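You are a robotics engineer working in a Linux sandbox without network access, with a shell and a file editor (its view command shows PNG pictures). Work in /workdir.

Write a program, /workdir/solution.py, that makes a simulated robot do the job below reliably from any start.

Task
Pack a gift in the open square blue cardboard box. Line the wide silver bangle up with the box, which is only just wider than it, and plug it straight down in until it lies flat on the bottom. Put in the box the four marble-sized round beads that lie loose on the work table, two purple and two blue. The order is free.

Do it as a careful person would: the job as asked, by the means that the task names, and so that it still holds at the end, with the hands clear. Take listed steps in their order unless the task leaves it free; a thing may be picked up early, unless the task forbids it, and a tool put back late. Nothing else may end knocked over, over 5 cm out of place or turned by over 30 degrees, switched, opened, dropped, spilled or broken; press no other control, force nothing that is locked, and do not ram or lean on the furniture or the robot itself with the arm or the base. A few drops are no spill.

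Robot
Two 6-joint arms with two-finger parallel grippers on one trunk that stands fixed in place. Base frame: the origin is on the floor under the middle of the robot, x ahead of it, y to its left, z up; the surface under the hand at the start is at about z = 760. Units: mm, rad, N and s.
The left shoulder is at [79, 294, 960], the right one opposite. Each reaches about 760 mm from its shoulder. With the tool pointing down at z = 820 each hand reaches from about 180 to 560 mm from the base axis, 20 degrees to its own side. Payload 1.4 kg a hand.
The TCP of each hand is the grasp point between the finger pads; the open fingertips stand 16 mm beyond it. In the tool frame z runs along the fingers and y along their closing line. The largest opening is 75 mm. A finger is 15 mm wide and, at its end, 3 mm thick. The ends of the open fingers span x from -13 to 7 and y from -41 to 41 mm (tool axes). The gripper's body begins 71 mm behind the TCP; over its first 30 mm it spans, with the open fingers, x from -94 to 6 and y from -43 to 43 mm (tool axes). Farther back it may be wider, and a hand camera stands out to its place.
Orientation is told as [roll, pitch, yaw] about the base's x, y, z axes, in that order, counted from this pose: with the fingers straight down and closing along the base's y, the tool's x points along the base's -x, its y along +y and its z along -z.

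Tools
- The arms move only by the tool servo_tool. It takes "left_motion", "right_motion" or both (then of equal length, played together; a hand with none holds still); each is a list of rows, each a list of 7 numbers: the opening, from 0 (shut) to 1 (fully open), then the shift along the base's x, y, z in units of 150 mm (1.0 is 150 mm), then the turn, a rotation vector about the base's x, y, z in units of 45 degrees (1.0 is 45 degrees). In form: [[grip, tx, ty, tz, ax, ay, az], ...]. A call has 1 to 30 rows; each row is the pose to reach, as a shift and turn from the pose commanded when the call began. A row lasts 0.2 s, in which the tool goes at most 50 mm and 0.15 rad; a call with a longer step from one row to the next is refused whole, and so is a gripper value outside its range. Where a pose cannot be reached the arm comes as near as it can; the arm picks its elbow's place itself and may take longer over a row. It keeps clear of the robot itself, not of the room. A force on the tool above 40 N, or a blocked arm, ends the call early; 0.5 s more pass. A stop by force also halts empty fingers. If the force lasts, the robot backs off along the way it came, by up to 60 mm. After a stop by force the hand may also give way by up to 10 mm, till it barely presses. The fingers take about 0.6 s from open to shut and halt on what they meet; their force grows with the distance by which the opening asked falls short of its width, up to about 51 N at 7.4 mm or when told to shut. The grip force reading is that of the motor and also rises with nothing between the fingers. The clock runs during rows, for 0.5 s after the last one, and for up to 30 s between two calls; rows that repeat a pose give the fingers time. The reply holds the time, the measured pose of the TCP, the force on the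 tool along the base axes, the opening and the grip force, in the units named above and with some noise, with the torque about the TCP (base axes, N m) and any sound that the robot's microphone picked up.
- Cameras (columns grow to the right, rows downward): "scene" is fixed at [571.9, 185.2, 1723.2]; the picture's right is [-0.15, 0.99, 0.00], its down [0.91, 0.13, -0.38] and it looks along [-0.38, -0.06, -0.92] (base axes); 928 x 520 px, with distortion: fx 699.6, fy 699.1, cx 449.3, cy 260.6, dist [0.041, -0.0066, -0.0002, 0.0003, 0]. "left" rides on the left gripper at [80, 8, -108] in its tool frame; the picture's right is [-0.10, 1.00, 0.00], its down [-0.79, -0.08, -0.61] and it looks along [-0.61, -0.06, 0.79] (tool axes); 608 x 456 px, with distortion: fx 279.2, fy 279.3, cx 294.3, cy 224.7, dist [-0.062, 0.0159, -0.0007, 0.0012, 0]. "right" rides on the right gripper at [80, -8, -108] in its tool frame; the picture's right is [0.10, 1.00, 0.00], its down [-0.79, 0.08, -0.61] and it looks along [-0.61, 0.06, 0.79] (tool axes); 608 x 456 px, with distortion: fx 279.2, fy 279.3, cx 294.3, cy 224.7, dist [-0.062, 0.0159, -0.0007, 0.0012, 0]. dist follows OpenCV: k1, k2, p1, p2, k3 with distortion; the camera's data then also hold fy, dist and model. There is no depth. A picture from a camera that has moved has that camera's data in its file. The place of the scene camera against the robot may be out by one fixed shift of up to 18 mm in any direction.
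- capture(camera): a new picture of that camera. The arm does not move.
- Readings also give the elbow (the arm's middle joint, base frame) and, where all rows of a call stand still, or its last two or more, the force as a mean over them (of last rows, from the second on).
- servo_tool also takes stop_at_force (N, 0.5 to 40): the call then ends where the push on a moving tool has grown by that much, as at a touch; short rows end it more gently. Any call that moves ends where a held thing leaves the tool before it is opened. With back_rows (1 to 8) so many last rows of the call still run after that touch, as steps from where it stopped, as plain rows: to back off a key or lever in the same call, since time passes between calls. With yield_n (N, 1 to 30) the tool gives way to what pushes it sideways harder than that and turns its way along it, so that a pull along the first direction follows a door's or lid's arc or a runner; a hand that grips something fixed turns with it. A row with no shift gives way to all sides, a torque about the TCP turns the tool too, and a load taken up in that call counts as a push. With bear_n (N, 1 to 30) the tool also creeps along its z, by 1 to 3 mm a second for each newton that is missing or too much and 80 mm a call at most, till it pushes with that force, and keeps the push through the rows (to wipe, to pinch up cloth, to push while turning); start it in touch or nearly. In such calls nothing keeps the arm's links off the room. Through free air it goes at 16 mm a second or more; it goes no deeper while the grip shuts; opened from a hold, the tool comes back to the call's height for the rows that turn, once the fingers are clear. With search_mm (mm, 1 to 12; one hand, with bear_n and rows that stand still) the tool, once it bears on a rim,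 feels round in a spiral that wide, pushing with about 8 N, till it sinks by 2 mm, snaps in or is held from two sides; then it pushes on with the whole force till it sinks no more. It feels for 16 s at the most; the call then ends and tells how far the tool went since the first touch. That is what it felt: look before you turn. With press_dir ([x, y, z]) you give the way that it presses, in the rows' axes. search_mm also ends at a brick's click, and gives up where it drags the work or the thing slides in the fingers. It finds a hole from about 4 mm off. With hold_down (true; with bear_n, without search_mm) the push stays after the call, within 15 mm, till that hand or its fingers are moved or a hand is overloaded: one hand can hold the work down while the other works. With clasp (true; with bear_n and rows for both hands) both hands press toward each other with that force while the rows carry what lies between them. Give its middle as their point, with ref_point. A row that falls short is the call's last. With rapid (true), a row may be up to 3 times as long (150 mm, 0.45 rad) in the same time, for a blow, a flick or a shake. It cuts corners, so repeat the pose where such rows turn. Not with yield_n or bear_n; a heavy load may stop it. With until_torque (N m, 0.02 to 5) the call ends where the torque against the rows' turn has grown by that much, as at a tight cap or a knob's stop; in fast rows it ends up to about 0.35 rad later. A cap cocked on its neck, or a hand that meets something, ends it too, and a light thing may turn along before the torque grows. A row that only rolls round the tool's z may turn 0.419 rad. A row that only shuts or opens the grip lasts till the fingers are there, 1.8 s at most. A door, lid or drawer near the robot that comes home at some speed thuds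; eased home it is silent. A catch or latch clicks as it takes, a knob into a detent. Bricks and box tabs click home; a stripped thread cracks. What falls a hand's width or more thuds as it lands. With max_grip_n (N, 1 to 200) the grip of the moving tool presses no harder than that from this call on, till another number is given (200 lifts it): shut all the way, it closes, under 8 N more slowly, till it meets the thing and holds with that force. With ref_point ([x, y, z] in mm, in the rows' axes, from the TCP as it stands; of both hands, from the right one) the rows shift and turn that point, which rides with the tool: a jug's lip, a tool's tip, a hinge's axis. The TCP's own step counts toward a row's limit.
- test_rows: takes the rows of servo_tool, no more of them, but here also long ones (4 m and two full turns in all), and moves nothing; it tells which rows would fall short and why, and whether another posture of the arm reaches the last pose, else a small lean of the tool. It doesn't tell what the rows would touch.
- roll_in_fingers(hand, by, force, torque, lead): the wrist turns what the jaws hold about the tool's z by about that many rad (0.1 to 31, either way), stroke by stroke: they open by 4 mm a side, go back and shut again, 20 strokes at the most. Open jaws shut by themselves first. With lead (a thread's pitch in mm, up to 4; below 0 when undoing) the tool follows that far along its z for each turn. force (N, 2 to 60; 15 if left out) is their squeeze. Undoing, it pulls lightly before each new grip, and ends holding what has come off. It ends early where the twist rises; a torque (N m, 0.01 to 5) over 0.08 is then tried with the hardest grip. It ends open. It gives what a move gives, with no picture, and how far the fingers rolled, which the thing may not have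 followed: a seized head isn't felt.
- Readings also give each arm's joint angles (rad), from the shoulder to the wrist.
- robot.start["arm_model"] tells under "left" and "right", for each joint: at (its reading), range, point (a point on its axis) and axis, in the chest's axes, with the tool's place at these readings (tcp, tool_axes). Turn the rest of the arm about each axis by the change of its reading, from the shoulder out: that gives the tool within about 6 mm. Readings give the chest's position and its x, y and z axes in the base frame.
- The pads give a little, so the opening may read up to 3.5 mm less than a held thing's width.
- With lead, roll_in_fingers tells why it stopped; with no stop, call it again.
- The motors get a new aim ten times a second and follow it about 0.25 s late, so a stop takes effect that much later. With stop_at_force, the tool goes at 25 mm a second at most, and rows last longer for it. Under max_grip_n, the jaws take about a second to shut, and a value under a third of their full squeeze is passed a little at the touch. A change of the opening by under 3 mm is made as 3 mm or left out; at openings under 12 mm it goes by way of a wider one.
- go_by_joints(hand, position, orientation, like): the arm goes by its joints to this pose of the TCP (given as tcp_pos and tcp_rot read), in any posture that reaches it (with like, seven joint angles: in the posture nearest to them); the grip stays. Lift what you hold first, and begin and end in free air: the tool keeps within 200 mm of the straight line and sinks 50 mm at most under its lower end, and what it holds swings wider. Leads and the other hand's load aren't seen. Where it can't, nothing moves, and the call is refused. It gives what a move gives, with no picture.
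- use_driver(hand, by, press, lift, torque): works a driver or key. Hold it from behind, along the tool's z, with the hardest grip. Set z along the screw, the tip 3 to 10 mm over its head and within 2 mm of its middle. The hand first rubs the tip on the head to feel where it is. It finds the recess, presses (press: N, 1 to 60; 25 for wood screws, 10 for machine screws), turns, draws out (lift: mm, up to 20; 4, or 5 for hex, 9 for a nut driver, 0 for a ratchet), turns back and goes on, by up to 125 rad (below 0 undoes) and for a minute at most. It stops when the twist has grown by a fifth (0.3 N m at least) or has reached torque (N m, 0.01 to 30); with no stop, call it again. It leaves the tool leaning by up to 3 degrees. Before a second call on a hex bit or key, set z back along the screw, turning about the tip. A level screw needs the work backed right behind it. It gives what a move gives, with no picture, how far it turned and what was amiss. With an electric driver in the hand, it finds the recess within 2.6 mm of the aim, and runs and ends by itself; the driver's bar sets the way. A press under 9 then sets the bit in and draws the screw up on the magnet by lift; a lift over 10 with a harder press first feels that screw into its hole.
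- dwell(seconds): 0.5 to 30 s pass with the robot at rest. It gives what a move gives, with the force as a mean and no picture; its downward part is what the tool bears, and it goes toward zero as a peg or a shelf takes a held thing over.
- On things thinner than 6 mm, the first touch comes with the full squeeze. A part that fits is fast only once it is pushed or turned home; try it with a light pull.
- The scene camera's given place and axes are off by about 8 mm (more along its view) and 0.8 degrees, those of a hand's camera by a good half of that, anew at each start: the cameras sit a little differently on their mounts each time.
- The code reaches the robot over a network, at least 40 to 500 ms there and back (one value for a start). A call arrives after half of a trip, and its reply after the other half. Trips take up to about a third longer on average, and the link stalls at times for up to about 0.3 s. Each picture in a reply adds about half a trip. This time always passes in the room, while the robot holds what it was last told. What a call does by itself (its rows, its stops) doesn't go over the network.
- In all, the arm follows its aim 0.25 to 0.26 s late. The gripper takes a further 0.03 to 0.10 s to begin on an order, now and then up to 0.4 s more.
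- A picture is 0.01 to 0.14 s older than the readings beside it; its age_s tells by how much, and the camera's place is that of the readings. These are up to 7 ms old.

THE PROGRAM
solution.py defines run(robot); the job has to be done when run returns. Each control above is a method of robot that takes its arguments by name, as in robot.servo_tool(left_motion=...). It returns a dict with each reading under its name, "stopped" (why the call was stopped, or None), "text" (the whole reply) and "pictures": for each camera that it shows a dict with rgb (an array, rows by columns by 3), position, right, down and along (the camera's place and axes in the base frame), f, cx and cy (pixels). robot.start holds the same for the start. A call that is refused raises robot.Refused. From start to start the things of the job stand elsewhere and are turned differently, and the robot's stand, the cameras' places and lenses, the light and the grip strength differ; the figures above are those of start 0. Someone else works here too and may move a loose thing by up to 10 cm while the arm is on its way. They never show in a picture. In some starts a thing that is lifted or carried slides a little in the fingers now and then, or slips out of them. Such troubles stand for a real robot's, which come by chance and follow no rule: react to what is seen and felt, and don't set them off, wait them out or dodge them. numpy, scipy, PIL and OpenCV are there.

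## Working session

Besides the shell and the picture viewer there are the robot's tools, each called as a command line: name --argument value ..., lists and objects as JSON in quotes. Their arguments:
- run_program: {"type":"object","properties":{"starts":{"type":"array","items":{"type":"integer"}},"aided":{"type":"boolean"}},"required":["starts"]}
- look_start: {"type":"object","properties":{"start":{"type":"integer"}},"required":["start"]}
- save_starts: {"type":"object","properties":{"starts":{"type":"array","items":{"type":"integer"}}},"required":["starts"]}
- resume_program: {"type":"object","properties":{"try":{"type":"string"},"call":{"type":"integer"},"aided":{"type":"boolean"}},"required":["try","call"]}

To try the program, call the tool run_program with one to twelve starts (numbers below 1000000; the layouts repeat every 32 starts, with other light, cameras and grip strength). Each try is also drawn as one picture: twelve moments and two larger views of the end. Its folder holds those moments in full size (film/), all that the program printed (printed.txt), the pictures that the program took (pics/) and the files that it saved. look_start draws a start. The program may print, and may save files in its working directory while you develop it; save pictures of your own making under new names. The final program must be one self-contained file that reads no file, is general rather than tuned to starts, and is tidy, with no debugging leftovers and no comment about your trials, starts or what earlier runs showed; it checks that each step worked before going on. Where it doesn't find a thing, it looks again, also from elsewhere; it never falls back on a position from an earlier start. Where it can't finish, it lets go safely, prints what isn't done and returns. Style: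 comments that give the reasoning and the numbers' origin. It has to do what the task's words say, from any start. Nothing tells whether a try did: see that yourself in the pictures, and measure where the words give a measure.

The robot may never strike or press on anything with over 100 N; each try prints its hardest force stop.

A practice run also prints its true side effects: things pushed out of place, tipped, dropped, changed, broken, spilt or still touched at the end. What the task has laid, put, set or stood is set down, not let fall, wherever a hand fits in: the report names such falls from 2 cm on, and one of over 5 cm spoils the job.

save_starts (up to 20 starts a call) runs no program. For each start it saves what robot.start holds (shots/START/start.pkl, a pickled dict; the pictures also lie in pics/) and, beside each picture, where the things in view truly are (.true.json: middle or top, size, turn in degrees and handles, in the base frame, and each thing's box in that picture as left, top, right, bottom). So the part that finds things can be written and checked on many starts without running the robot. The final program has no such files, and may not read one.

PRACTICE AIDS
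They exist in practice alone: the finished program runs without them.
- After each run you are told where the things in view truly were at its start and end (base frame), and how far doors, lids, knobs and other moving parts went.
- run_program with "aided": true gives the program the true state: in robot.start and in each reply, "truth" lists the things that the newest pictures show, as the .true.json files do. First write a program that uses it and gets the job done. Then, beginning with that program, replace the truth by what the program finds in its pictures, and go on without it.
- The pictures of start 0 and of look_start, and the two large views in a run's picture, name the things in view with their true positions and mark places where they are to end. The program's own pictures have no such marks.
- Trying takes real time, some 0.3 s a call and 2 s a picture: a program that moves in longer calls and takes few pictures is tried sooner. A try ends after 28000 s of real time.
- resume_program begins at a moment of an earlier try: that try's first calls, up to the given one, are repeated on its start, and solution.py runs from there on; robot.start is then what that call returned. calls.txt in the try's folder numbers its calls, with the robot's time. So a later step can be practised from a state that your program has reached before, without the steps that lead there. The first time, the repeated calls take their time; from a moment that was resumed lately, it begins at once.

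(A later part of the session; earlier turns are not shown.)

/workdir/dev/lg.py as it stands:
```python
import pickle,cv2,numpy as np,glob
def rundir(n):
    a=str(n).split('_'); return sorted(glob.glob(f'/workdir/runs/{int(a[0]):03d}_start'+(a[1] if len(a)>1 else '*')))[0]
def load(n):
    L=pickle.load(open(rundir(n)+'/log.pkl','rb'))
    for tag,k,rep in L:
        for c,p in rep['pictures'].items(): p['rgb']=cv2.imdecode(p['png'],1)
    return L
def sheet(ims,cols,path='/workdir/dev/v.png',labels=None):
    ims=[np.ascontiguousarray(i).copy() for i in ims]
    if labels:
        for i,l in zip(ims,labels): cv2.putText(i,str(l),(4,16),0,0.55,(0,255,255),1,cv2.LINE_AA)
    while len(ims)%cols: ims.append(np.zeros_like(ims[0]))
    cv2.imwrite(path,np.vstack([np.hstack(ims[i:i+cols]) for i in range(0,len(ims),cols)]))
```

```bash
cd /workdir; cat dev/mk.sh; wc -l dev/p*.py solution.py; cat dev/tt.py; python3 dev/tt.py 40_160 0 200 2>/dev/null | head -150
```

```text
#!/bin/bash
cd /workdir/dev
if [ "$1" = final ]; then cat p1_head.py p2_vision.py p3_arm.py p4_job.py > ../solution.py; else cat p1_head.py p2_vision.py p3_arm.py p4_job.py $1 trace.py > ../solution.py; fi
python3 -m py_compile ../solution.py && wc -l ../solution.py; python3 -m pyflakes ../solution.py 2>/dev/null | head
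    69 dev/p1_head.py
   455 dev/p2_v5.py
   487 dev/p2_v6.py
   508 dev/p2_v7.py
   532 dev/p2_v8.py
   538 dev/p2_v9.py
   551 dev/p2_vision.py
   286 dev/p3_arm.py
   242 dev/p3_old.py
   267 dev/p3_v4.py
   273 dev/p3_v5.py
   276 dev/p3_v8.py
   286 dev/p3_v9.py
   700 dev/p4_job.py
   520 dev/p4_old.py
   700 dev/p4_v10.py
   622 dev/p4_v4.py
   641 dev/p4_v5.py
   643 dev/p4_v6.py
   690 dev/p4_v7.py
   691 dev/p4_v8.py
   693 dev/p4_v9.py
    23 dev/perch.py
    19 dev/probe_body.py
    19 dev/probe_two.py
  1694 solution.py
 12425 total
"""tt.py run lo hi [words]: compact trace with truth"""
import sys,pickle,re,numpy as np
from lg import rundir
d=rundir(sys.argv[1]); lo,hi=int(sys.argv[2]),int(sys.argv[3]); words=(sys.argv[4] if len(sys.argv)>4 else 'bangle,gift').split(',')
T={e[1]:e[3].get('truth') or [] for e in pickle.load(open(d+'/trace.pkl','rb'))['log'][1:] if e[0]=='capture'}
n=0; out=[]
for l in open(d+'/trace.txt'):
    l=l.rstrip(); m=re.match(r'\[(\d+)\]',l)
    if m: n=int(m.group(1))
    if not lo<=n<=hi or 'test every' in l: continue
    l=re.sub(r' \(\d\.\ds\)','',l); l=re.sub(r'(?<=\d)\. ',' ',l); l=re.sub(r'(?<=\d)\.\]',']',l); l=re.sub(r' +',' ',l).replace('[ ','[').replace(' ]',']')
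    l=re.sub(r'stopped in row \d+ \(\w+ hand\): ','STOP ',l)
    if 'capture' in l: l=l.replace('capture ','')+' TRUE '+' '.join('%s(%d,%d,%d/%d)'%(t['name'].split()[-1][:3],*t['centre'],t.get('tilt',0)) for t in T.get(n,[]) if any(w in t['name'] for w in words) and 'centre' in t)
    if ' to [' in l: l=re.sub(r' d \[.*?\] err',' err',l); l=re.sub(r'(err \[.*?\]) \[.*?\]',r'\1',l)
    if l.startswith(' ') and out: out[-1]+=' |'+re.sub(r'(fit_|find_|best_)\w+ ','',l)
    else: out.append(l)
print('\n'.join(o[:300] for o in out))
[1] t=3 l to [255 515 950] rpy [0 0 50] err [-1.1 -2 -0.9] F [-2.9, -3.3, -1.3] w 75.0
[2] t=9 r to [255 -515 950] rpy [0 0 -50] err [0.2 0.8 -0.7] F [-1.2, 2.1, -0.2] w 75.0
[3] scene TRUE  | Box [281.3 66 767.8] yaw 22.2 lean [0.1 -0.1] 0.95 |  | Ring [418.3 126.8 785] lean [0.4 0.2] 0.43 | Box [281.3 66.2 768.2] yaw 22.1 lean [0.5 -0.3] 0.96 | Bead [252.9 -50.5 768] | Bead [437.3 -236.3 768] | Bead [406.4 -68.4 768] | Bead [291.1 407.6 768]
[6] t=14 l to [281.3 66 857.8] rpy [0 -10 -46.6] err [-0.4 1.1 -0.3] F [-2.4, 4.2, -0.5] w 75.0
[7] left TRUE  | Box [292.6 96.4 758.8] yaw 23.7 lean [2.3 -0.3] 0.98 | 
[8] t=16 l to [296.5 95.9 849.1] rpy [0 -10 -40.8] err [0.9 0.6 -0.8] F [-1.4, 0.0, 1.5] w 75.0
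[9] left TRUE  | Box [297.6 96.7 759] yaw 23.9 lean [-0.1 -1] 0.98 | 
[12] t=18 l to [432.5 156.7 836.1] rpy [0 -10 -21] err [-0.8 0.7 0] F [-6.6, 2.1, -1.1] w 75.0
[13] left TRUE  | Ring [436.2 154.7 774.7] lean [-2.5 -0] 0.31
[14] t=21 l to [434.1 155.5 804.7] rpy [0 -10 -21] err [0.2 -0.3 0.9] F [2.9, -1.2, 0.9] w 75.0
[15] left TRUE  | Ring [435.1 154.1 775.4] lean [-2.4 0] 0.30
[16] t=23 l opening 26 -> 26.0 force 0.0 moved [-0.5 -0.1 -2.4] F [1.0, -0.3, 1.2]
[17] t=24 l to [433.1 154.9 780.3] rpy [0 -10 -21] err [-0.3 0 1.2] F [-0.5, 0.4, 1.6] w 26.0
[18] t=25 l to [433.1 154.9 766.3] rpy [0 -10 -21] err [0 0.6 9] F [2.5, -0.5, 6.2] w 26.0
[20] left TRUE  | Ring [432.6 154.1 776.7] lean [-0.1 -0.4] 0.23
[21] t=28 l to [430.5 154.8 781.7] rpy [0 -10 -21] err [-1.4 1.9 -2.1] F [3.3, -1.0, -1.1] w 26.0
[22] left TRUE  | Ring [433.1 153.8 776.7] lean [-0.2 -0.3] 0.22
[23] t=30 l to [431.1 154.6 781.7] rpy [0 -10 -21] err [0.1 0.4 -0.8] F [0.3, 0.0, -1.8] w 26.0
[24] left TRUE  | Ring [432.7 153.4 776.8] lean [0 -0.3] 0.24
[25] t=36 l opening 75 -> 50.8 force 0.0 moved [0.1 -0.9 0.3] F [-0.3, 0.7, -2.1]
[26] left TRUE  | Ring [433.6 153.3 776.7] lean [-0.4 -0.1] 0.20
[27] t=38 l to [431.3 154.1 826.2] rpy [0 -10 -21] err [-2.4 1.7 -3.3] F [2.4, -0.3, -3.5] w 50.8
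[28] t=41 l to [296.2 97.9 826.6] rpy [-13.6 -14.4 -37.9] err [-0.2 2.3 0.3] F [4.3, -1.7, -1.8] w 50.8
[29] left TRUE  | Box [295.9 93.3 759.5] yaw 23.3 lean [0.2 0.5] 0.98
[30] t=42 l to [294.8 96.6 818.7] rpy [-13.6 -14.4 -37.9] err [-0.2 1.7 -1.5] F [-0.6, 1.4, 0.7] w 50.8
[31] left TRUE  | Box [295.7 94.1 758.7] yaw 23.5 lean [0.2 -0.1] 0.98
[32] t=44 l to [294.5 96.8 808.4] rpy [-13.6 -14.4 -37.9] err [-0.7 2.2 -0.1] F [-1.0, -0.8, 0.6] w 50.8
[33] left TRUE  | Box [296.7 94.9 758.9] yaw 23.6 lean [-0.1 0.5] 0.99
[34] t=45 l to [299.6 109.4 808.2] rpy [-13.6 -14.4 -37.9] err [0.6 -1.2 0.4] F [0.2, -1.1, -1.8] w 51.0
[35] left TRUE  | Box [299.5 98.3 758.3] yaw 24.6 lean [0.2 -0.3] 0.95
[36] t=51 l press moved [-5.4 8.6 -16] turned [13.6 -2.9 -0.3] F [-3.1, 3.5, 0.0] [-0.03, -0.05, -0.03] w 51.0
[37] t=56 l press moved [-3 3 -9.5] turned [0.6 -1.6 -0.1] F [0.5, -0.9, 24.0] [0.04, -0.37, 0.01] w 51.0
[38] t=58 l press moved [-2.3 2.1 -3.4] turned [0.5 0.6 0] F [-0.3, -0.6, 28.2] [0.02, -0.4, 0.03] w 51.0
[39] t=61 l press moved [-0.4 0.1 -0.1] turned [-0.1 -0.1 0.1] F [2.8, -1.9, 31.0] [-0.02, -0.3, 0.0] w 51.0
[40] t=63 l press moved [4.5 -4.6 5.8] turned [-0.9 -1 -0.2] F [1.2, -1.2, 2.2] [-0.01, -0.2, -0.04] w 51.0
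[41] t=64 l press moved [-0.1 -0.5 0.2] turned [0.1 -0.1 -0] F [-2.5, 1.6, -1.9] [-0.04, 0.0, 0.01] w 51.0
[42] t=65 l opening 35 -> 35.0 force 0.0 moved [-0 -0.1 -0.1] F [-1.3, 0.2, -2.0]
[43] t=67 l to [293.6 116.8 821.6] rpy [0.7 -9.6 -41] err [2.3 -1.3 1.9] F [0.1, -0.4, -2.3] w 35.0
[44] t=68 l opening 75 -> 75.0 force 0.0 moved [-0 0 -0.1] F [0.2, -0.7, -2.6]
[45] t=69 l to [299.5 98.3 848.3] rpy [-0 -10 -40.1] err [1.9 -2.8 1.4] F [-0.5, 1.1, -1.6] w 75.0
[46] left TRUE  | None | Box [297.1 114.2 758.9] yaw 26.5 lean [-0.8 -0.6] 0.95 |  | Ring [295.6 113.7 780.9] lean [0.6 -0.1] 0.88
[53] t=72 l opening 34 -> 33.5 force 0.1 moved [0.7 -0.8 2.5] F [0.4, -0.2, -1.0]
[54] t=75 l to [305.9 435.9 823.1] rpy [0 -10 28.9] err [-1.1 -3.2 -0.4] F [-1.7, -3.1, 0.6] w 33.5
[55] left TRUE  | Bead [311.8 435.3 766.8]
[56] t=76 l to [310.4 434.5 799.8] rpy [0 -10 28.9] err [-0.1 -1.5 -0] F [-0.4, 1.3, 1.9] w 33.5
[57] left TRUE  | Bead [311.9 433.7 766.8]
[58] t=78 l to [310.5 433 783.8] rpy [0 -10 28.9] err [-1.3 -1.7 -0.6] F [-1.3, 0.8, 1.4] w 33.5
[59] t=79 l to [310.5 433 767.8] rpy [0 -10 28.9] err [-1.1 -1 7.8] F [-3.7, -2.6, 9.8] w 33.5
[61] left TRUE  | Bead [310.5 433.6 767.4]
[62] t=82 l opening 0 -> 15.0 force 19.8 moved [0.2 0.1 -0.1] F [-1.4, -1.0, -0.7]
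[63] t=83 l to [308.7 432.6 821.4] rpy [0 -10 28.9] err [1.7 0 1.6] F [2.9, 1.0, -2.0] w 15.0
[64] t=88 l to [294.1 114.5 820.8] rpy [0 -10 -38.4] err [-1.9 -0.2 0.2] F [0.6, 1.9, 0.0] w 15.0
[65] left TRUE  | Box [296.1 114.1 758.6] yaw 26.4 lean [-0.1 0] 0.97 | 
[66] t=89 l to [282.3 123.4 805.5] rpy [0 -10 -38.4] err [-0.4 -0.9 1.5] F [3.9, -1.8, -1.2] w 15.0
[67] left TRUE  | Box [296.5 114.7 759.1] yaw 26.4 lean [0.1 0.3] 1.00
[68] t=91 l to [282.9 124.3 772] rpy [0 -10 -38.4] err [-1 -0.3 7.8] F [0.0, -1.7, 8.1] w 15.0
[70] t=94 l opening 20 -> 21.0 force 0.1 moved [0.3 -0 0.5] F [0.7, -1.0, 0.3]
[71] t=96 l to [282 123.3 822.1] rpy [-0.1 -10 -38.3] err [-0.2 0.2 0.7] F [0.1, -0.5, -2.8] w 21.0
[72] t=97 l opening 75 -> 75.0 force 0.1 moved [1.5 -0.8 1.9] F [1.2, -0.5, -0.9]
[73] t=98 l to [296.5 114.9 849.1] rpy [0 -10 -38] err [0.5 -0.1 -0.9] F [-4.4, 1.1, -0.5] w 75.0
[74] left TRUE  | Box [297 115.4 758.7] yaw 26.7 lean [0.2 -0.5] 0.95 | Bead [285.4 120.7 770.6]
[81] t=100 l opening 34 -> 34.0 force 0.0 moved [0 0.3 0] F [-3.4, 1.5, -0.1]
[82] t=102 l to [268.2 -20.1 823.1] rpy [0 -10 -56.9] err [0.4 0.5 1.6] F [-3.4, 7.0, -0.2] w 34.0
[83] left TRUE  | Bead [270.7 -17.3 766.6] | Bead [425.1 -31.9 766.6]
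[84] t=104 l to [269.9 -16 799.6] rpy [0 -10 -56.9] err [-0.1 -0.1 1.2] F [-0.7, -0.9, 1.2] w 34.0
[85] left TRUE  | Bead [272.3 -15.9 766.6] | Bead [426.6 -29.3 766.6]
[86] t=105 l to [271.5 -14.6 783.6] rpy [0 -10 -56.9] err [-0.1 -0.2 0.5] F [-0.6, -0.8, 1.6] w 34.0
[87] t=107 l to [271.5 -14.6 767.6] rpy [0 -10 -56.9] err [0.2 0.5 9.6] F [-0.2, -0.5, 8.8] w 34.0
[89] left TRUE  | Bead [271 -14.7 769.1] | Bead [422.8 -27.8 769.1]
[90] t=110 l opening 0 -> 15.0 force 20.4 moved [0.1 0 -0] F [-0.3, 0.5, 1.0]
[91] t=111 l to [271.2 -14.9 823.1] rpy [0 -10 -56.9] err [-0.9 0.6 -0.7] F [-0.4, 1.2, -2.4] w 15.0
[92] t=114 l to [297.5 114.6 820.6] rpy [0 -10 -38] err [0.4 0.3 0.9] F [3.6, -3.1, -1.3] w 15.0
[93] left TRUE  | Box [297.4 114.5 758.9] yaw 26.6 lean [-0.2 0.3] 0.96 | Bead [285.2 120.8 770.9]
[94] t=115 l to [305.4 108.6 805.9] rpy [0 -10 -38] err [0.5 0.3 0.4] F [-2.4, -0.1, 1.0] w 15.0
[95] left TRUE  | Box [296.8 115 758.5] yaw 26.7 lean [0 0.2] 0.99
[96] t=117 l to [305 109 771.5] rpy [0 -10 -38] err [0.6 -0.3 8.5] F [-0.8, 0.3, 8.7] w 15.0
[98] t=120 l opening 20 -> 21.0 force 0.2 moved [0.2 0.2 0] F [-1.0, -0.5, 0.2]
[99] t=122 l to [305.6 108.4 821.5] rpy [-0.1 -9.9 -37.8] err [0.9 -1.2 0.2] F [-0.6, 0.0, -1.6] w 21.0
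[100] t=123 l opening 75 -> 75.0 force 0.0 moved [0.9 -0.4 1.3] F [1.3, -1.2, -1.3]
[101] t=124 l to [296.8 115.1 848.5] rpy [0 -10 -38] err [1.5 -0.8 0.5] F [2.9, -2.9, -0.1] w 75.0
[102] left TRUE  | Box [297.8 113.6 759] yaw 27.2 lean [0.2 -0.4] 0.97 | Bead [309.1 105.9 771] | Bead [287.1 118.9 771]
[107] t=126 l opening 34 -> 34.2 force 0.1 moved [-1.9 1.4 -0] F [2.7, -1.4, -0.4]
[108] t=128 l to [420.8 -37.7 823.4] rpy [0 -15 -43.1] err [-0.2 0.7 0.8] F [-7.6, 6.4, -0.9] w 34.2
[109] left TRUE  | Bead [423.3 -38.3 767]
[110] t=130 l to [421.5 -36.6 800.3] rpy [0 -15 -43.1] err [0.5 0.8 1.1] F [-0.7, 0.6, 0.8] w 34.2
[111] left TRUE  | Bead [424.3 -36.6 767]
[112] t=131 l to [422.5 -34.9 784.3] rpy [0 -15 -43.1] err [0.3 -0.9 1.8] F [-0.6, -0.4, 1.8] w 34.2
[113] t=133 l to [422.5 -34.9 768.3] rpy [0 -15 -43.1] err [0.4 -0.9 9.4] F [1.7, -1.7, 6.0] w 34.2
[114] t=134 l to [422.5 -34.9 760.3] rpy [0 -15 -43.1] err [0.2 -1 17] F [2.2, -3.3, 8.8] w 34.2
[116] left TRUE  | Bead [422.7 -35.1 769]
[117] t=136 l to [420.8 -33.4 786.3] rpy [0 -15 -43.1] err [-1.1 1.1 -4.8] F [4.7, -5.4, -1.7] w 34.2
[118] t=138 l to [420.8 -33.4 770.3] rpy [0 -15 -43.1] err [-1.9 1.9 7.3] F [-5.0, 5.3, 3.6] w 34.2
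[119] t=139 l to [420.8 -33.4 762.3] rpy [0 -15 -43.1] err [-2 1.9 14.8] F [-6.4, 5.9, 6.9] w 34.2
[121] left TRUE  | Bead [422.9 -35.1 769.1]
[122] t=142 l opening 0 -> 15.0 force 18.5 moved [0.1 -0.2 -0.1] F [0.5, 0.7, 1.3]
[123] t=143 l to [419.1 -31.6 823.3] rpy [0 -15 -43.1] err [-1 1.2 -4.4] F [-0.4, -1.2, -3.0] w 15.0
[124] t=146 l to [294.7 115.6 821.6] rpy [-0 -10 -38.1] err [0.5 -0.2 1.6] F [0.3, 0.4, -0.1] w 15.0
[125] left TRUE  | Box [298.3 113.4 758.7] yaw 27.3 lean [-0.2 0.2] 0.97 | Bead [288.1 118.5 770.7] | Bead [309.1 107.5 770.7]
[126] t=148 l to [288.7 104.2 806.3] rpy [-0 -10 -38.1] err [-0.5 -0 1] F [0.6, 0.1, 2.4] w 15.0
[127] left TRUE  | Box [296.1 113.8 758.9] yaw 27.1 lean [-0 0.1] 0.98
[128] t=150 l to [286.6 104.6 772.6] rpy [-0 -10 -38.1] err [0.3 0.1 8] F [0.9, 0.3, 9.1] w 15.0
[130] t=153 l opening 20 -> 17.8 force 0.1 moved [0.3 0.4 0.2] F [-0.1, 1.9, 0.3]
[131] t=155 l to [287.2 104.9 821.9] rpy [0.2 -9.9 -38.1] err [0.1 -0.1 0.3] F [-0.8, 0.0, -1.9] w 17.8
[132] t=156 l opening 75 -> 75.0 force 0.0 moved [0.7 -0.2 1.8] F [1.1, 0.7, -1.3]
[133] t=157 l to [296.1 113.9 848.9] rpy [0 -10 -38.2] err [0 -0.2 1.2] F [-0.6, -0.7, -2.9] w 75.0
[134] left TRUE  | Box [296.7 109.8 759] yaw 26.3 lean [0.1 -0.3] 0.98 | Bead [321.8 112.3 771] | Bead [283.8 122.3 771] | Bead [292.8 100.3 771]
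[136] test right hand would fall short: row 1 (row 1: the arm would meet the other arm; short by 160.0 mm and 0.471 rad; no clear posture reaches the last pose f
[137] t=162 l to [255 515 950] rpy [0 0 50] err [-0.6 -2.5 -1.6] F [-2.8, -3.7, -1.7] w 75.0
[138] t=168 r to [296.8 109.3 849] rpy [0 -10 59.9] err [-0.7 -1.6 1] F [-4.8, -9.3, -0.7] w 75.0
[139] right TRUE  | Box [295.6 93.2 761] yaw 21.8 lean [3.6 1.8] 0.95 | Bead [325.3 99 772.7] | Bead [290.3 112 772.7] | Bead [296.3 89 772.7]
[140] t=169 r to [301.3 96 850.7] rpy [0 -10 58.6] err [-0.7 -0.2 0] F [-4.2, -5.8, 0.5] w 75.0
[141] right TRUE  | Box [302.9 95.1 760.2] yaw 21.5 lean [-0.4 -0.2] 0.97 | Bead [291.3 110.8 772.3] | Bead [326.3 96.8 772.3] | Bead [297.3 87.8 772.3]
[142] test left hand would fall short: row 1 (row 1: the arm would meet the other arm; short by 163.0 mm and 0.559 rad; no clear posture reaches the last pose fr
[144] t=170 r opening 34 -> 34.5 force 0.0 moved [-0 0.3 -0.9] F [-1.2, -1.7, 0.5]
[145] t=174 r to [457.4 -222 824.4] rpy [0 -10 11.1] err [-0.8 0.3 0.5] F [-2.8, 0.0, 0.4] w 34.5
[146] right TRUE  | Bead [451.9 -207.6 768.3] | Bead [567.9 105.6 768.3] | Bead [609.1 116.5 768.3]
[147] t=175 r to [450.3 -207.9 801.3] rpy [0 -10 11.1] err [-0 -1.8 -0.5] F [1.5, -0.7, 0.7] w 34.5
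[148] right TRUE  | Bead [450.9 -206 768.3] | Bead [603.6 112.2 768.3]
[149] t=177 r to [449.3 -206.3 785.3] rpy [0 -10 11.1] err [0.5 -0.7 0.4] F [0.1, 0.1, 1.6] w 34.5
[150] t=178 r to [449.3 -206.3 769.3] rpy [0 -10 11.1] err [0.1 0.4 5.2] F [0.4, 0.0, 4.3] w 34.5
[151] t=180 r to [449.3 -206.3 761.3] rpy [0 -10 11.1] err [0.1 -0.1 13] F [0.1, -0.3, 8.7] w 34.5
[153] right TRUE  | Bead [452.4 -204.5 765.7] | Bead [605.2 118.5 765.7]
[154] t=182 r opening 0 -> 15.0 force 18.3 moved [0.2 0.1 0.1] F [2.2, -0.3, 0.0]
[155] t=184 r to [449.3 -205.2 819.7] rpy [0 -10 11.1] err [-1.6 -1.3 -3.5] F [-2.6, -0.5, -2.3] w 15.0
[156] t=188 r to [300.6 92.1 822.3] rpy [0 -10 58.5] err [1.8 0.2 0.2] F [-4.9, -7.1, -0.1] w 15.0
[157] right TRUE  | Box [299.7 97 759.7] yaw 21.9 lean [-0.4 0.2] 1.00 | Bead [288.3 113.3 771.8] | Bead [325.3 99.3 771.8] | Bead [294.3 90.3 771.8]
[158] t=190 r to [301.6 102.6 806.8] rpy [0 -10 58.5] err [2 1.4 2.4] F [-5.4, -10.1, 0.5] w 15.0
[159] right TRUE  | Box [299.4 96.9 760.3] yaw 21.7 lean [0 0] 1.00
[160] t=192 r to [301.7 102.2 773.3] rpy [0 -10 58.5] err [-0.6 0.1 8.8] F [-3.2, -4.2, 5.2] w 15.0
[161] t=194 r to [301.7 102.2 765.3] rpy [0 -10 58.5] err [0.2 -0.1 16.6] F [-2.7, -5.3, 7.8] w 15.0
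[163] t=197 r opening 20 -> 21.0 force 0.1 moved [-0.4 -0.1 -0] F [0.5, -0.5, -0.3]
[164] t=198 r to [301.9 101.8 823.3] rpy [0.2 -10.3 58.3] err [-0.7 -1.3 -3.4] F [-1.6, -2.6, -2.2] w 21.0
[165] t=200 r opening 75 -> 74.8 force 0.0 moved [0.9 1.5 2.3] F [2.2, 3.3, -2.4]
[166] t=201 r to [299.4 96.9 850.3] rpy [0 -10 58.9] err [-0.2 -0.1 -1.7] F [-1.3, -0.9, -2.2] w 74.8
[167] right TRUE  | None | Box [312.2 116.6 761.1] yaw 89.2 lean [-0.4 0.4] 1.00 | Bead [309.6 143.2 773.1] | Bead [333.6 110.2 773.1] | Bead [322.6 133.2 773.1] | Bead [307.6 118.2 773.1]
[168] t=207 r to [255 -515 950] rpy [0 0 -50] err [-0.7 2.4 1.3] F [-3.4, 4.3, -1.9] w 74.8
```

```bash
cd /workdir; cat dev/p1_head.py; cat dev/p3_arm.py
```

```text
"""Pack the gift box: plug the bangle in, then set the four beads down inside it.

The arms' readings are off by millimetres and degrees, so they only bring a hand near a thing.
The last stretch is steered by that hand's own camera, which sees the thing and the fingertips
together.  Units are mm, rad and N; "base" and "tool" are the frames of the robot's description.
"""
from collections import namedtuple
from itertools import islice, product

import cv2
import numpy as np
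from scipy.ndimage import gaussian_filter1d, map_coordinates
from scipy.optimize import least_squares
from scipy.spatial.transform import Rotation

# The things' sizes.
TABLE_Z = 760.0
BOX_HALF, BOX_HEIGHT, BOX_FLOOR = 39.7, 26.0, 4.0
BANGLE_INNER, BANGLE_HEIGHT = 32.5, 18.0
BANGLE_RIM = 33.0            # radius of the glinting line along its top
BEAD_RADIUS = 8.0
BEAD_COUNT = 4

# The gripper, in tool axes.  A finger is a right triangle: its edge on the camera's side runs
# straight along z, and the corner at the end of that edge is what the camera sees as the tip.
OPENING = 75.0
TIP_X, TIP_Z, TIP_WIDTH, TIP_THICKNESS = 7.0, 16.0, 11.6, 3.0
FINGER_FLARE = 0.87          # how much wider a finger gets for each mm from its tip
TOOL_DOWN = np.diag([-1.0, 1.0, -1.0])

# Where loose things are looked for: all that the arms reach over the table.
WORK_X, WORK_Y = (200.0, 680.0), (-600.0, 600.0)

UP = np.array([0.0, 0.0, 1.0])
DEG = np.pi / 180


def turn(vector):
    """Rotation matrix of a rotation vector."""
    return cv2.Rodrigues(np.asarray(vector, float))[0]


def turn_vector(matrix):
    return Rotation.from_matrix(matrix).as_rotvec()


def nearest_rotation(matrix):
    """Axes are reported with few decimals; this makes them orthonormal again."""
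    u, _, v = np.linalg.svd(np.asarray(matrix, float))
    return u @ v


def unit(vector):
    return vector / np.linalg.norm(vector, axis=-1, keepdims=True)


def gap(a, b):
    """Distance between two points as seen from above."""
    return float(np.hypot(a[0] - b[0], a[1] - b[1]))


def wrap(angle):
    return (angle + np.pi) % (2 * np.pi) - np.pi


def in_work_area(point):
    return WORK_X[0] < point[0] < WORK_X[1] and WORK_Y[0] < point[1] < WORK_Y[1]


# -------------------------------------------------------------------------------------- arms

class Setback(Exception):
    """A step did not work out; the job goes on from a fresh look at the table."""


class Missing(Exception):
    """A thing is nowhere to be found."""


def hand_axes(heading, tilt):
    """Tool axes whose fingers lean by `tilt` toward `heading`; the closing line is level."""
    return turn(UP * heading) @ turn([0.0, -tilt, 0.0]) @ TOOL_DOWN


def finger_section(width, side, z):
    """Corners of a finger's cross-section at `z` along the tool."""
    thickness = np.interp(z, FINGER_OUTLINE[:5, 2], FINGER_OUTLINE[:5, 1])
    far = TIP_X - TIP_WIDTH - FINGER_FLARE * (TIP_Z - z)
    return np.array([[x, side * (width / 2 + y), z]
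                     for x, y in ((TIP_X, 0), (TIP_X, thickness), (far, TIP_THICKNESS), (far, 0))])


class Chain:
    """An arm's six joints, from the robot's own model of it."""

    def __init__(self, start, side):
        model = start["arm_model"][side]
        chest, frame = np.array(start["chest position"]), nearest_rotation(np.transpose(start["chest axes"]))
        self.used = np.any(model["axis"], axis=1)
        self.rest, self.limits = np.array(model["at"])[self.used], np.array(model["range"])[self.used]
        self.pivots = np.array(model["point"])[self.used] @ frame.T + chest
        self.hinges = unit(np.array(model["axis"])[self.used] @ frame.T)
        self.place = frame @ model["tcp"] + chest
        self.axes = frame @ nearest_rotation(np.transpose(model["tool_axes"]))

    def swing(self, joints):
        """How far the first joint has turned the arm's plane."""
        return turn(self.hinges[0] * (joints[0] - self.rest[0]))

    def forward(self, joints, lean):
        """The tool's place, axes and Jacobian.  `lean` is the turn from its axes as read to its
        true ones.  That comes from the wrist: so it swings with the arm's plane, and it shifts
        the TCP as the hand tilts away from upright."""
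        rotation, shift, hinges, pivots = np.eye(3), np.zeros(3), [], []
        for hinge, pivot, angle in zip(self.hinges, self.pivots, joints - self.rest):
            hinges.append(rotation @ hinge)
            pivots.append(rotation @ pivot + shift)
            rotation = rotation @ turn(hinge * angle)
            shift = pivots[-1] - rotation @ pivot
        place = rotation @ self.place + shift
        change, hand = turn(self.swing(joints) @ lean), place - pivots[3]
        motions = np.stack([np.cross(hinges, place - np.array(pivots)), hinges], 1)
        motions[3:] = motions[3:] @ change.T
        tilted = hand + UP * np.linalg.norm(hand)
        return place + change @ tilted - tilted, change @ rotation @ self.axes, motions.reshape(6, 6).T

    def solve(self, place, axes, lean, joints):
        """The joints for a pose, searched from `joints`, and the miss (1 rad counts as 200 mm)."""
        weights = np.repeat([1.0, 200.0], 3)
        for _ in range(25):
            now_place, now_axes, jacobian = self.forward(joints, lean)
            miss = np.r_[place - now_place, turn_vector(axes @ now_axes.T)] * weights
            if np.abs(miss).max() < 0.02:
                break
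            jacobian = jacobian * weights[:, None]
            step = np.linalg.solve(jacobian.T @ jacobian + 25 * np.eye(6), jacobian.T @ miss)
            joints = np.clip(joints + step * min(1.0, 0.4 / np.abs(step).max()), *self.limits.T)
        return joints, np.abs(miss).max()


AS_READ = np.zeros(3)
# Friction holds each joint until its command is about this far ahead (rad).
DEAD_BAND = np.array([2.5, 11.0, 6.5, 4.5, 3.0, 3.5]) / 1000
# Each joint is a spring toward its command (N mm a rad); the wrist's are very soft.
STIFFNESS = np.array([80.0, 80.0, 80.0, 10.0, 10.0, 10.0]) * 1000
# The robot's body may be in a hand's way up to the first x at the table, and the second 70 mm over it.
CLEAR_X, CLEAR_X_ABOVE = 360.0, 255.0
ROW_TIME, ROW_SHIFT, ROW_TURN, MOST_ROWS = 0.2, 150.0, 45 * DEG, 30


class Arm:
    """One arm with its gripper and camera.  Its poses are the readings, turned by `lean`."""

    def __init__(self, robot, side):
        self.robot, self.side = robot, side
        self.chain = Chain(robot.start, side)
        self.lean = AS_READ
        self.levelled = False
        self.table = TABLE_Z                 # the table's height by this arm's readings, where it last looked
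        self.table_at_box = TABLE_Z
        self.opening = OPENING               # as asked; `width` is as read
        self.margin = 20.0                   # kept from the robot's body; the map may be off by as much
        self.read(robot.start)
        self.command = self.aim = self.joints
        self.picture = picture = robot.start["pictures"][side]
        self.mount = self.nominal_mount = (self.axes.T @ (picture["position"] - self.place),
                                           self.axes.T @ camera_axes(picture))
        self.mount_fits = []
        self.refine_mount(picture)

    def read(self, reply):
        # The joints are told to 1 mrad, which is 0.5 mm; the TCP's place is told finer.
        joints = np.array(reply[f"{self.side}_joint angles"])[self.chain.used]
        axes = self.chain.forward(joints, AS_READ)[1]
        self.joints = self.chain.solve(np.array(reply[f"{self.side}_tcp_pos"]), axes, AS_READ, joints)[0]
        self.place, self.axes, _ = self.chain.forward(self.joints, self.lean)
        self.width = reply[f"{self.side}_width"]
        self.push = reply[f"{self.side}_force"][2]

    def point(self, in_tool):
        return in_tool @ self.axes.T + self.place

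    def bearing(self, place):
        """The direction from the arm's first joint to a place."""
        return np.arctan2(*(place - self.chain.pivots[0])[1::-1])

    def can_reach(self, place, axes):
        """With 0.1 rad to spare in each joint, and the elbow short of its stretched pose."""
        joints = self.chain.rest.copy()
        joints[0] += self.chain.hinges[0, 2] * wrap(self.bearing(place) - self.bearing(self.chain.place))
        joints, miss = self.chain.solve(place, axes, self.lean, joints)
        low, high = self.chain.limits.T
        return miss < 0.5 and np.all((joints > low + 0.1) & (joints < high - 0.1)) and joints[2] > 0.85

    def is_clear(self, place, axes):
        """Whether the robot's body leaves room for this pose, and for a command 20 mm below it.
        The other arm doesn't count: it is parked before this one moves."""
        if place[0] > CLEAR_X:
            return True
        row = self.row(self.joints, self.chain.solve(place - [self.margin, 0, 20], axes, self.lean, self.joints)[0])
        return "robot's body" not in self.robot.test_rows(**{f"{self.side}_motion": [row]})["text"]

    def row(self, begin, end):
        (place, axes, _), (new_place, new_axes, _) = (self.chain.forward(q, AS_READ) for q in (begin, end))
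        return np.r_[self.opening / OPENING, (new_place - place) / ROW_SHIFT,
                     turn_vector(new_axes @ axes.T) / ROW_TURN].tolist()

    def path(self, place, axes, speed):
        """One pose a row along a straight line, eased in and out over two rows.  The hand's yaw
        counts from the arm's bearing, so that the wrist never takes the way past its end."""
        angles = [Rotation.from_matrix(a @ TOOL_DOWN).as_euler("xyz") for a in (self.axes, axes)]
        for each, where in zip(angles, (self.place, place)):
            each[2] = wrap(each[2] - self.bearing(where))
        swing = abs(self.bearing(place) - self.bearing(self.place)) + np.linalg.norm(angles[1] - angles[0])
        count = np.ceil(max(np.linalg.norm(place - self.place) / (speed * ROW_TIME), swing / 0.12))
        steps = np.convolve(np.ones(max(int(count), 1)), np.ones(3 if count > 2 else 2))
        for share in np.cumsum(steps) / steps.sum():
            where = self.place + share * (place - self.place)
            between = angles[0] + share * (angles[1] - angles[0]) + UP * self.bearing(where)
            yield where, Rotation.from_euler("xyz", between).as_matrix() @ TOOL_DOWN

    def move(self, place, axes, speed):
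        """Moves the TCP on a straight line.  Returns why the robot stopped early, or None."""
        return self.steer([(*pose, 0.0) for pose in self.path(place, axes, speed)])

    def steer(self, course):
        """Follows a course of places, tool axes and forces to bear down with, one a row.

        A joint that turns back first has to cross its dead band, worth up to 10 mm at the hand.
        So each joint's command is led by that band in the way that the joint is to go."""
        joints, lead, commands = self.joints, self.command - self.joints, [self.command]
        for place, axes, force in course:
            previous, joints = joints, self.chain.solve(place, axes, self.lean, joints)[0]
            lead = np.clip(lead + 12 * (joints - previous), -DEAD_BAND, DEAD_BAND)
            command = joints + lead + self.winding(joints, force)
            step = self.row(commands[-1], command)
            # A row may go 50 mm and 0.15 rad at most.
            parts = 1 + int(max(np.linalg.norm(step[1:4]) * ROW_SHIFT / 47, np.linalg.norm(step[4:]) * ROW_TURN / 0.14))
            commands += list(np.linspace(commands[-1], command, parts + 1)[1:])
        self.aim = joints
        for first in range(1, len(commands), MOST_ROWS):
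            stopped = self.follow(commands[first:first + MOST_ROWS])
            if stopped:
                return stopped
        return None

    def winding(self, joints, force):
        """How far to wind up the joints' springs for a plumb force at the TCP.  An aim far below
        would not do: the soft wrist would bend, and the fingers would skid the way they lean."""
        return -force * self.chain.forward(joints, self.lean)[2][2] / STIFFNESS

    def follow(self, commands):
        stopped = self.send([self.row(self.command, command) for command in commands])
        # After a stop the robot takes the tool's pose as its command.
        self.command = self.joints if stopped else commands[-1]
        return stopped

    def send(self, rows, **options):
        try:
            reply = self.robot.servo_tool(**{f"{self.side}_motion": rows}, **options)
        except self.robot.Refused as refusal:
            raise Setback(f"the {self.side} arm refused a move: {refusal}") from refusal
        self.read(reply)
        # A row that falls short ends the call too.  The next try keeps farther from the body.
        if f"{self.side} hand out of reach" in reply["text"]:
            self.margin = min(self.margin + 10, 45.0)
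            return "out of reach"
        return reply["stopped"]

    def go(self, place, axes, speed=180.0, within=5.0):
        """Moves through free air, and on until the readings are `within` mm of the aim."""
        for _ in range(4):
            stopped = self.move(place, axes, speed)
            if stopped:
                raise Setback(f"the {self.side} arm was stopped: {stopped}")
            miss = np.linalg.norm(self.place - place)
            # A miss of a few mm is mostly chance.  A larger one would come again, so more of it is
            # booked as a shift of the command, which the next rows take back.
            self.command = self.command + np.clip(miss / 11, 0.25, 0.8) * (self.joints - self.aim)
            if miss < within:
                return
        if miss > 12:
            raise Setback(f"the {self.side} arm can't get to {place.round()}")

    def touch_down(self, place, axes):
        """Goes down through `place` until the fingertips rest on something.  Returns its height.

        Friction blurs both the force and the place that are read.  But the arm is soft (under 1 N a
        mm), so falling well short of the aim, or a little short with a push, is a gentle sign of it."""
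        for beyond in (8.0, 16.0, 24.0, 32.0):
            self.move(place - UP * beyond, axes, 40.0)
            short = self.place[2] - (place[2] - beyond)
            if short > 12 or short > 4.5 and self.push > 6:
                self.follow([self.joints])
                return self.point(np.array([TIP_X, 0.0, TIP_Z]))[2]
        raise Setback(f"the {self.side} hand doesn't meet the table")

    def press(self, depth, axes, force):
        """Pushes straight down for `depth` until `force` is read, and eases off again.
        The robot stops a push at 40 N and backs off; then it is done again more gently."""
        end = self.chain.solve(self.place - UP * depth, axes, self.lean, self.joints)[0]
        wound, rows = force - 3.0, 20
        for _ in range(4):
            command = end + self.winding(end, wound)
            stopped = self.follow(list(np.linspace(self.command, command, rows + 1)[1:]) + [command] * 4)
            if not stopped and self.push > force - 2:
                break
            wound, rows = (wound - 5.0, 20) if stopped else (wound + min(force - self.push, 10.0), 5)
        for rows in (8, 2):
            self.follow(list(np.linspace(self.command, self.joints, rows + 1)[1:]))

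    def set_opening(self, *openings, **options):
        """Goes through these openings, one a row."""
        if openings[-1] != self.opening:
            self.opening = openings[-1]
            self.send([[opening / OPENING] + [0.0] * 6 for opening in openings], **options)

    def refine_mount(self, picture):
        """Wide open fingers are the best ruler for the camera's mount; the median of a few
        pictures keeps a dark background in one of them from spoiling it."""
        place, axes = self.nominal_mount
        if self.width > OPENING - 2 and len(self.mount_fits) < 5:
            new_place, new_axes, seen = fit_mount(picture, self.width, place, axes)
            if seen > 0.5:
                self.mount_fits.append(np.r_[new_place - place, turn_vector(new_axes @ axes.T)])
                change = np.median(self.mount_fits, 0)
                self.mount = place + change[:3], turn(change[3:]) @ axes

    def look(self):
        self.picture = self.robot.capture(camera=self.side)["pictures"][self.side]
        self.refine_mount(self.picture)
        return self.view()

    def view(self):
        """The last picture, with the fingers and the gripper's body marked as covering it."""
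        view = View(self.picture, self.point(self.mount[0]), self.axes @ self.mount[1], self.table)
        for side in (-1, 1):
            for ends in ((16, 3), (3, -11), (-11, -38), (-38, -60)):
                view.cover(self.point(np.vstack([finger_section(self.width, side, z) for z in ends])), 2)
        view.cover(self.point(np.array([[x, y, -71] for x in (-94, 6) for y in (-60, 60)])), 4)
        return view

    def level_by(self, box):
        """The box stands flat, so whatever lean it shows is the error of this arm's readings.
        Takes that out, and returns the box as the arm now sees it."""
        place, axes = self.place, self.axes
        self.lean = self.lean + self.chain.swing(self.joints).T @ np.cross(box.axes[:, 2], UP)
        self.place, self.axes, _ = self.chain.forward(self.joints, self.lean)
        change = self.axes @ axes.T
        box = Box(self.place + change @ (box.place - place), change @ box.axes, box.seen)
        self.table = self.table_at_box = box.place[2]
        self.levelled = True
        return box
```

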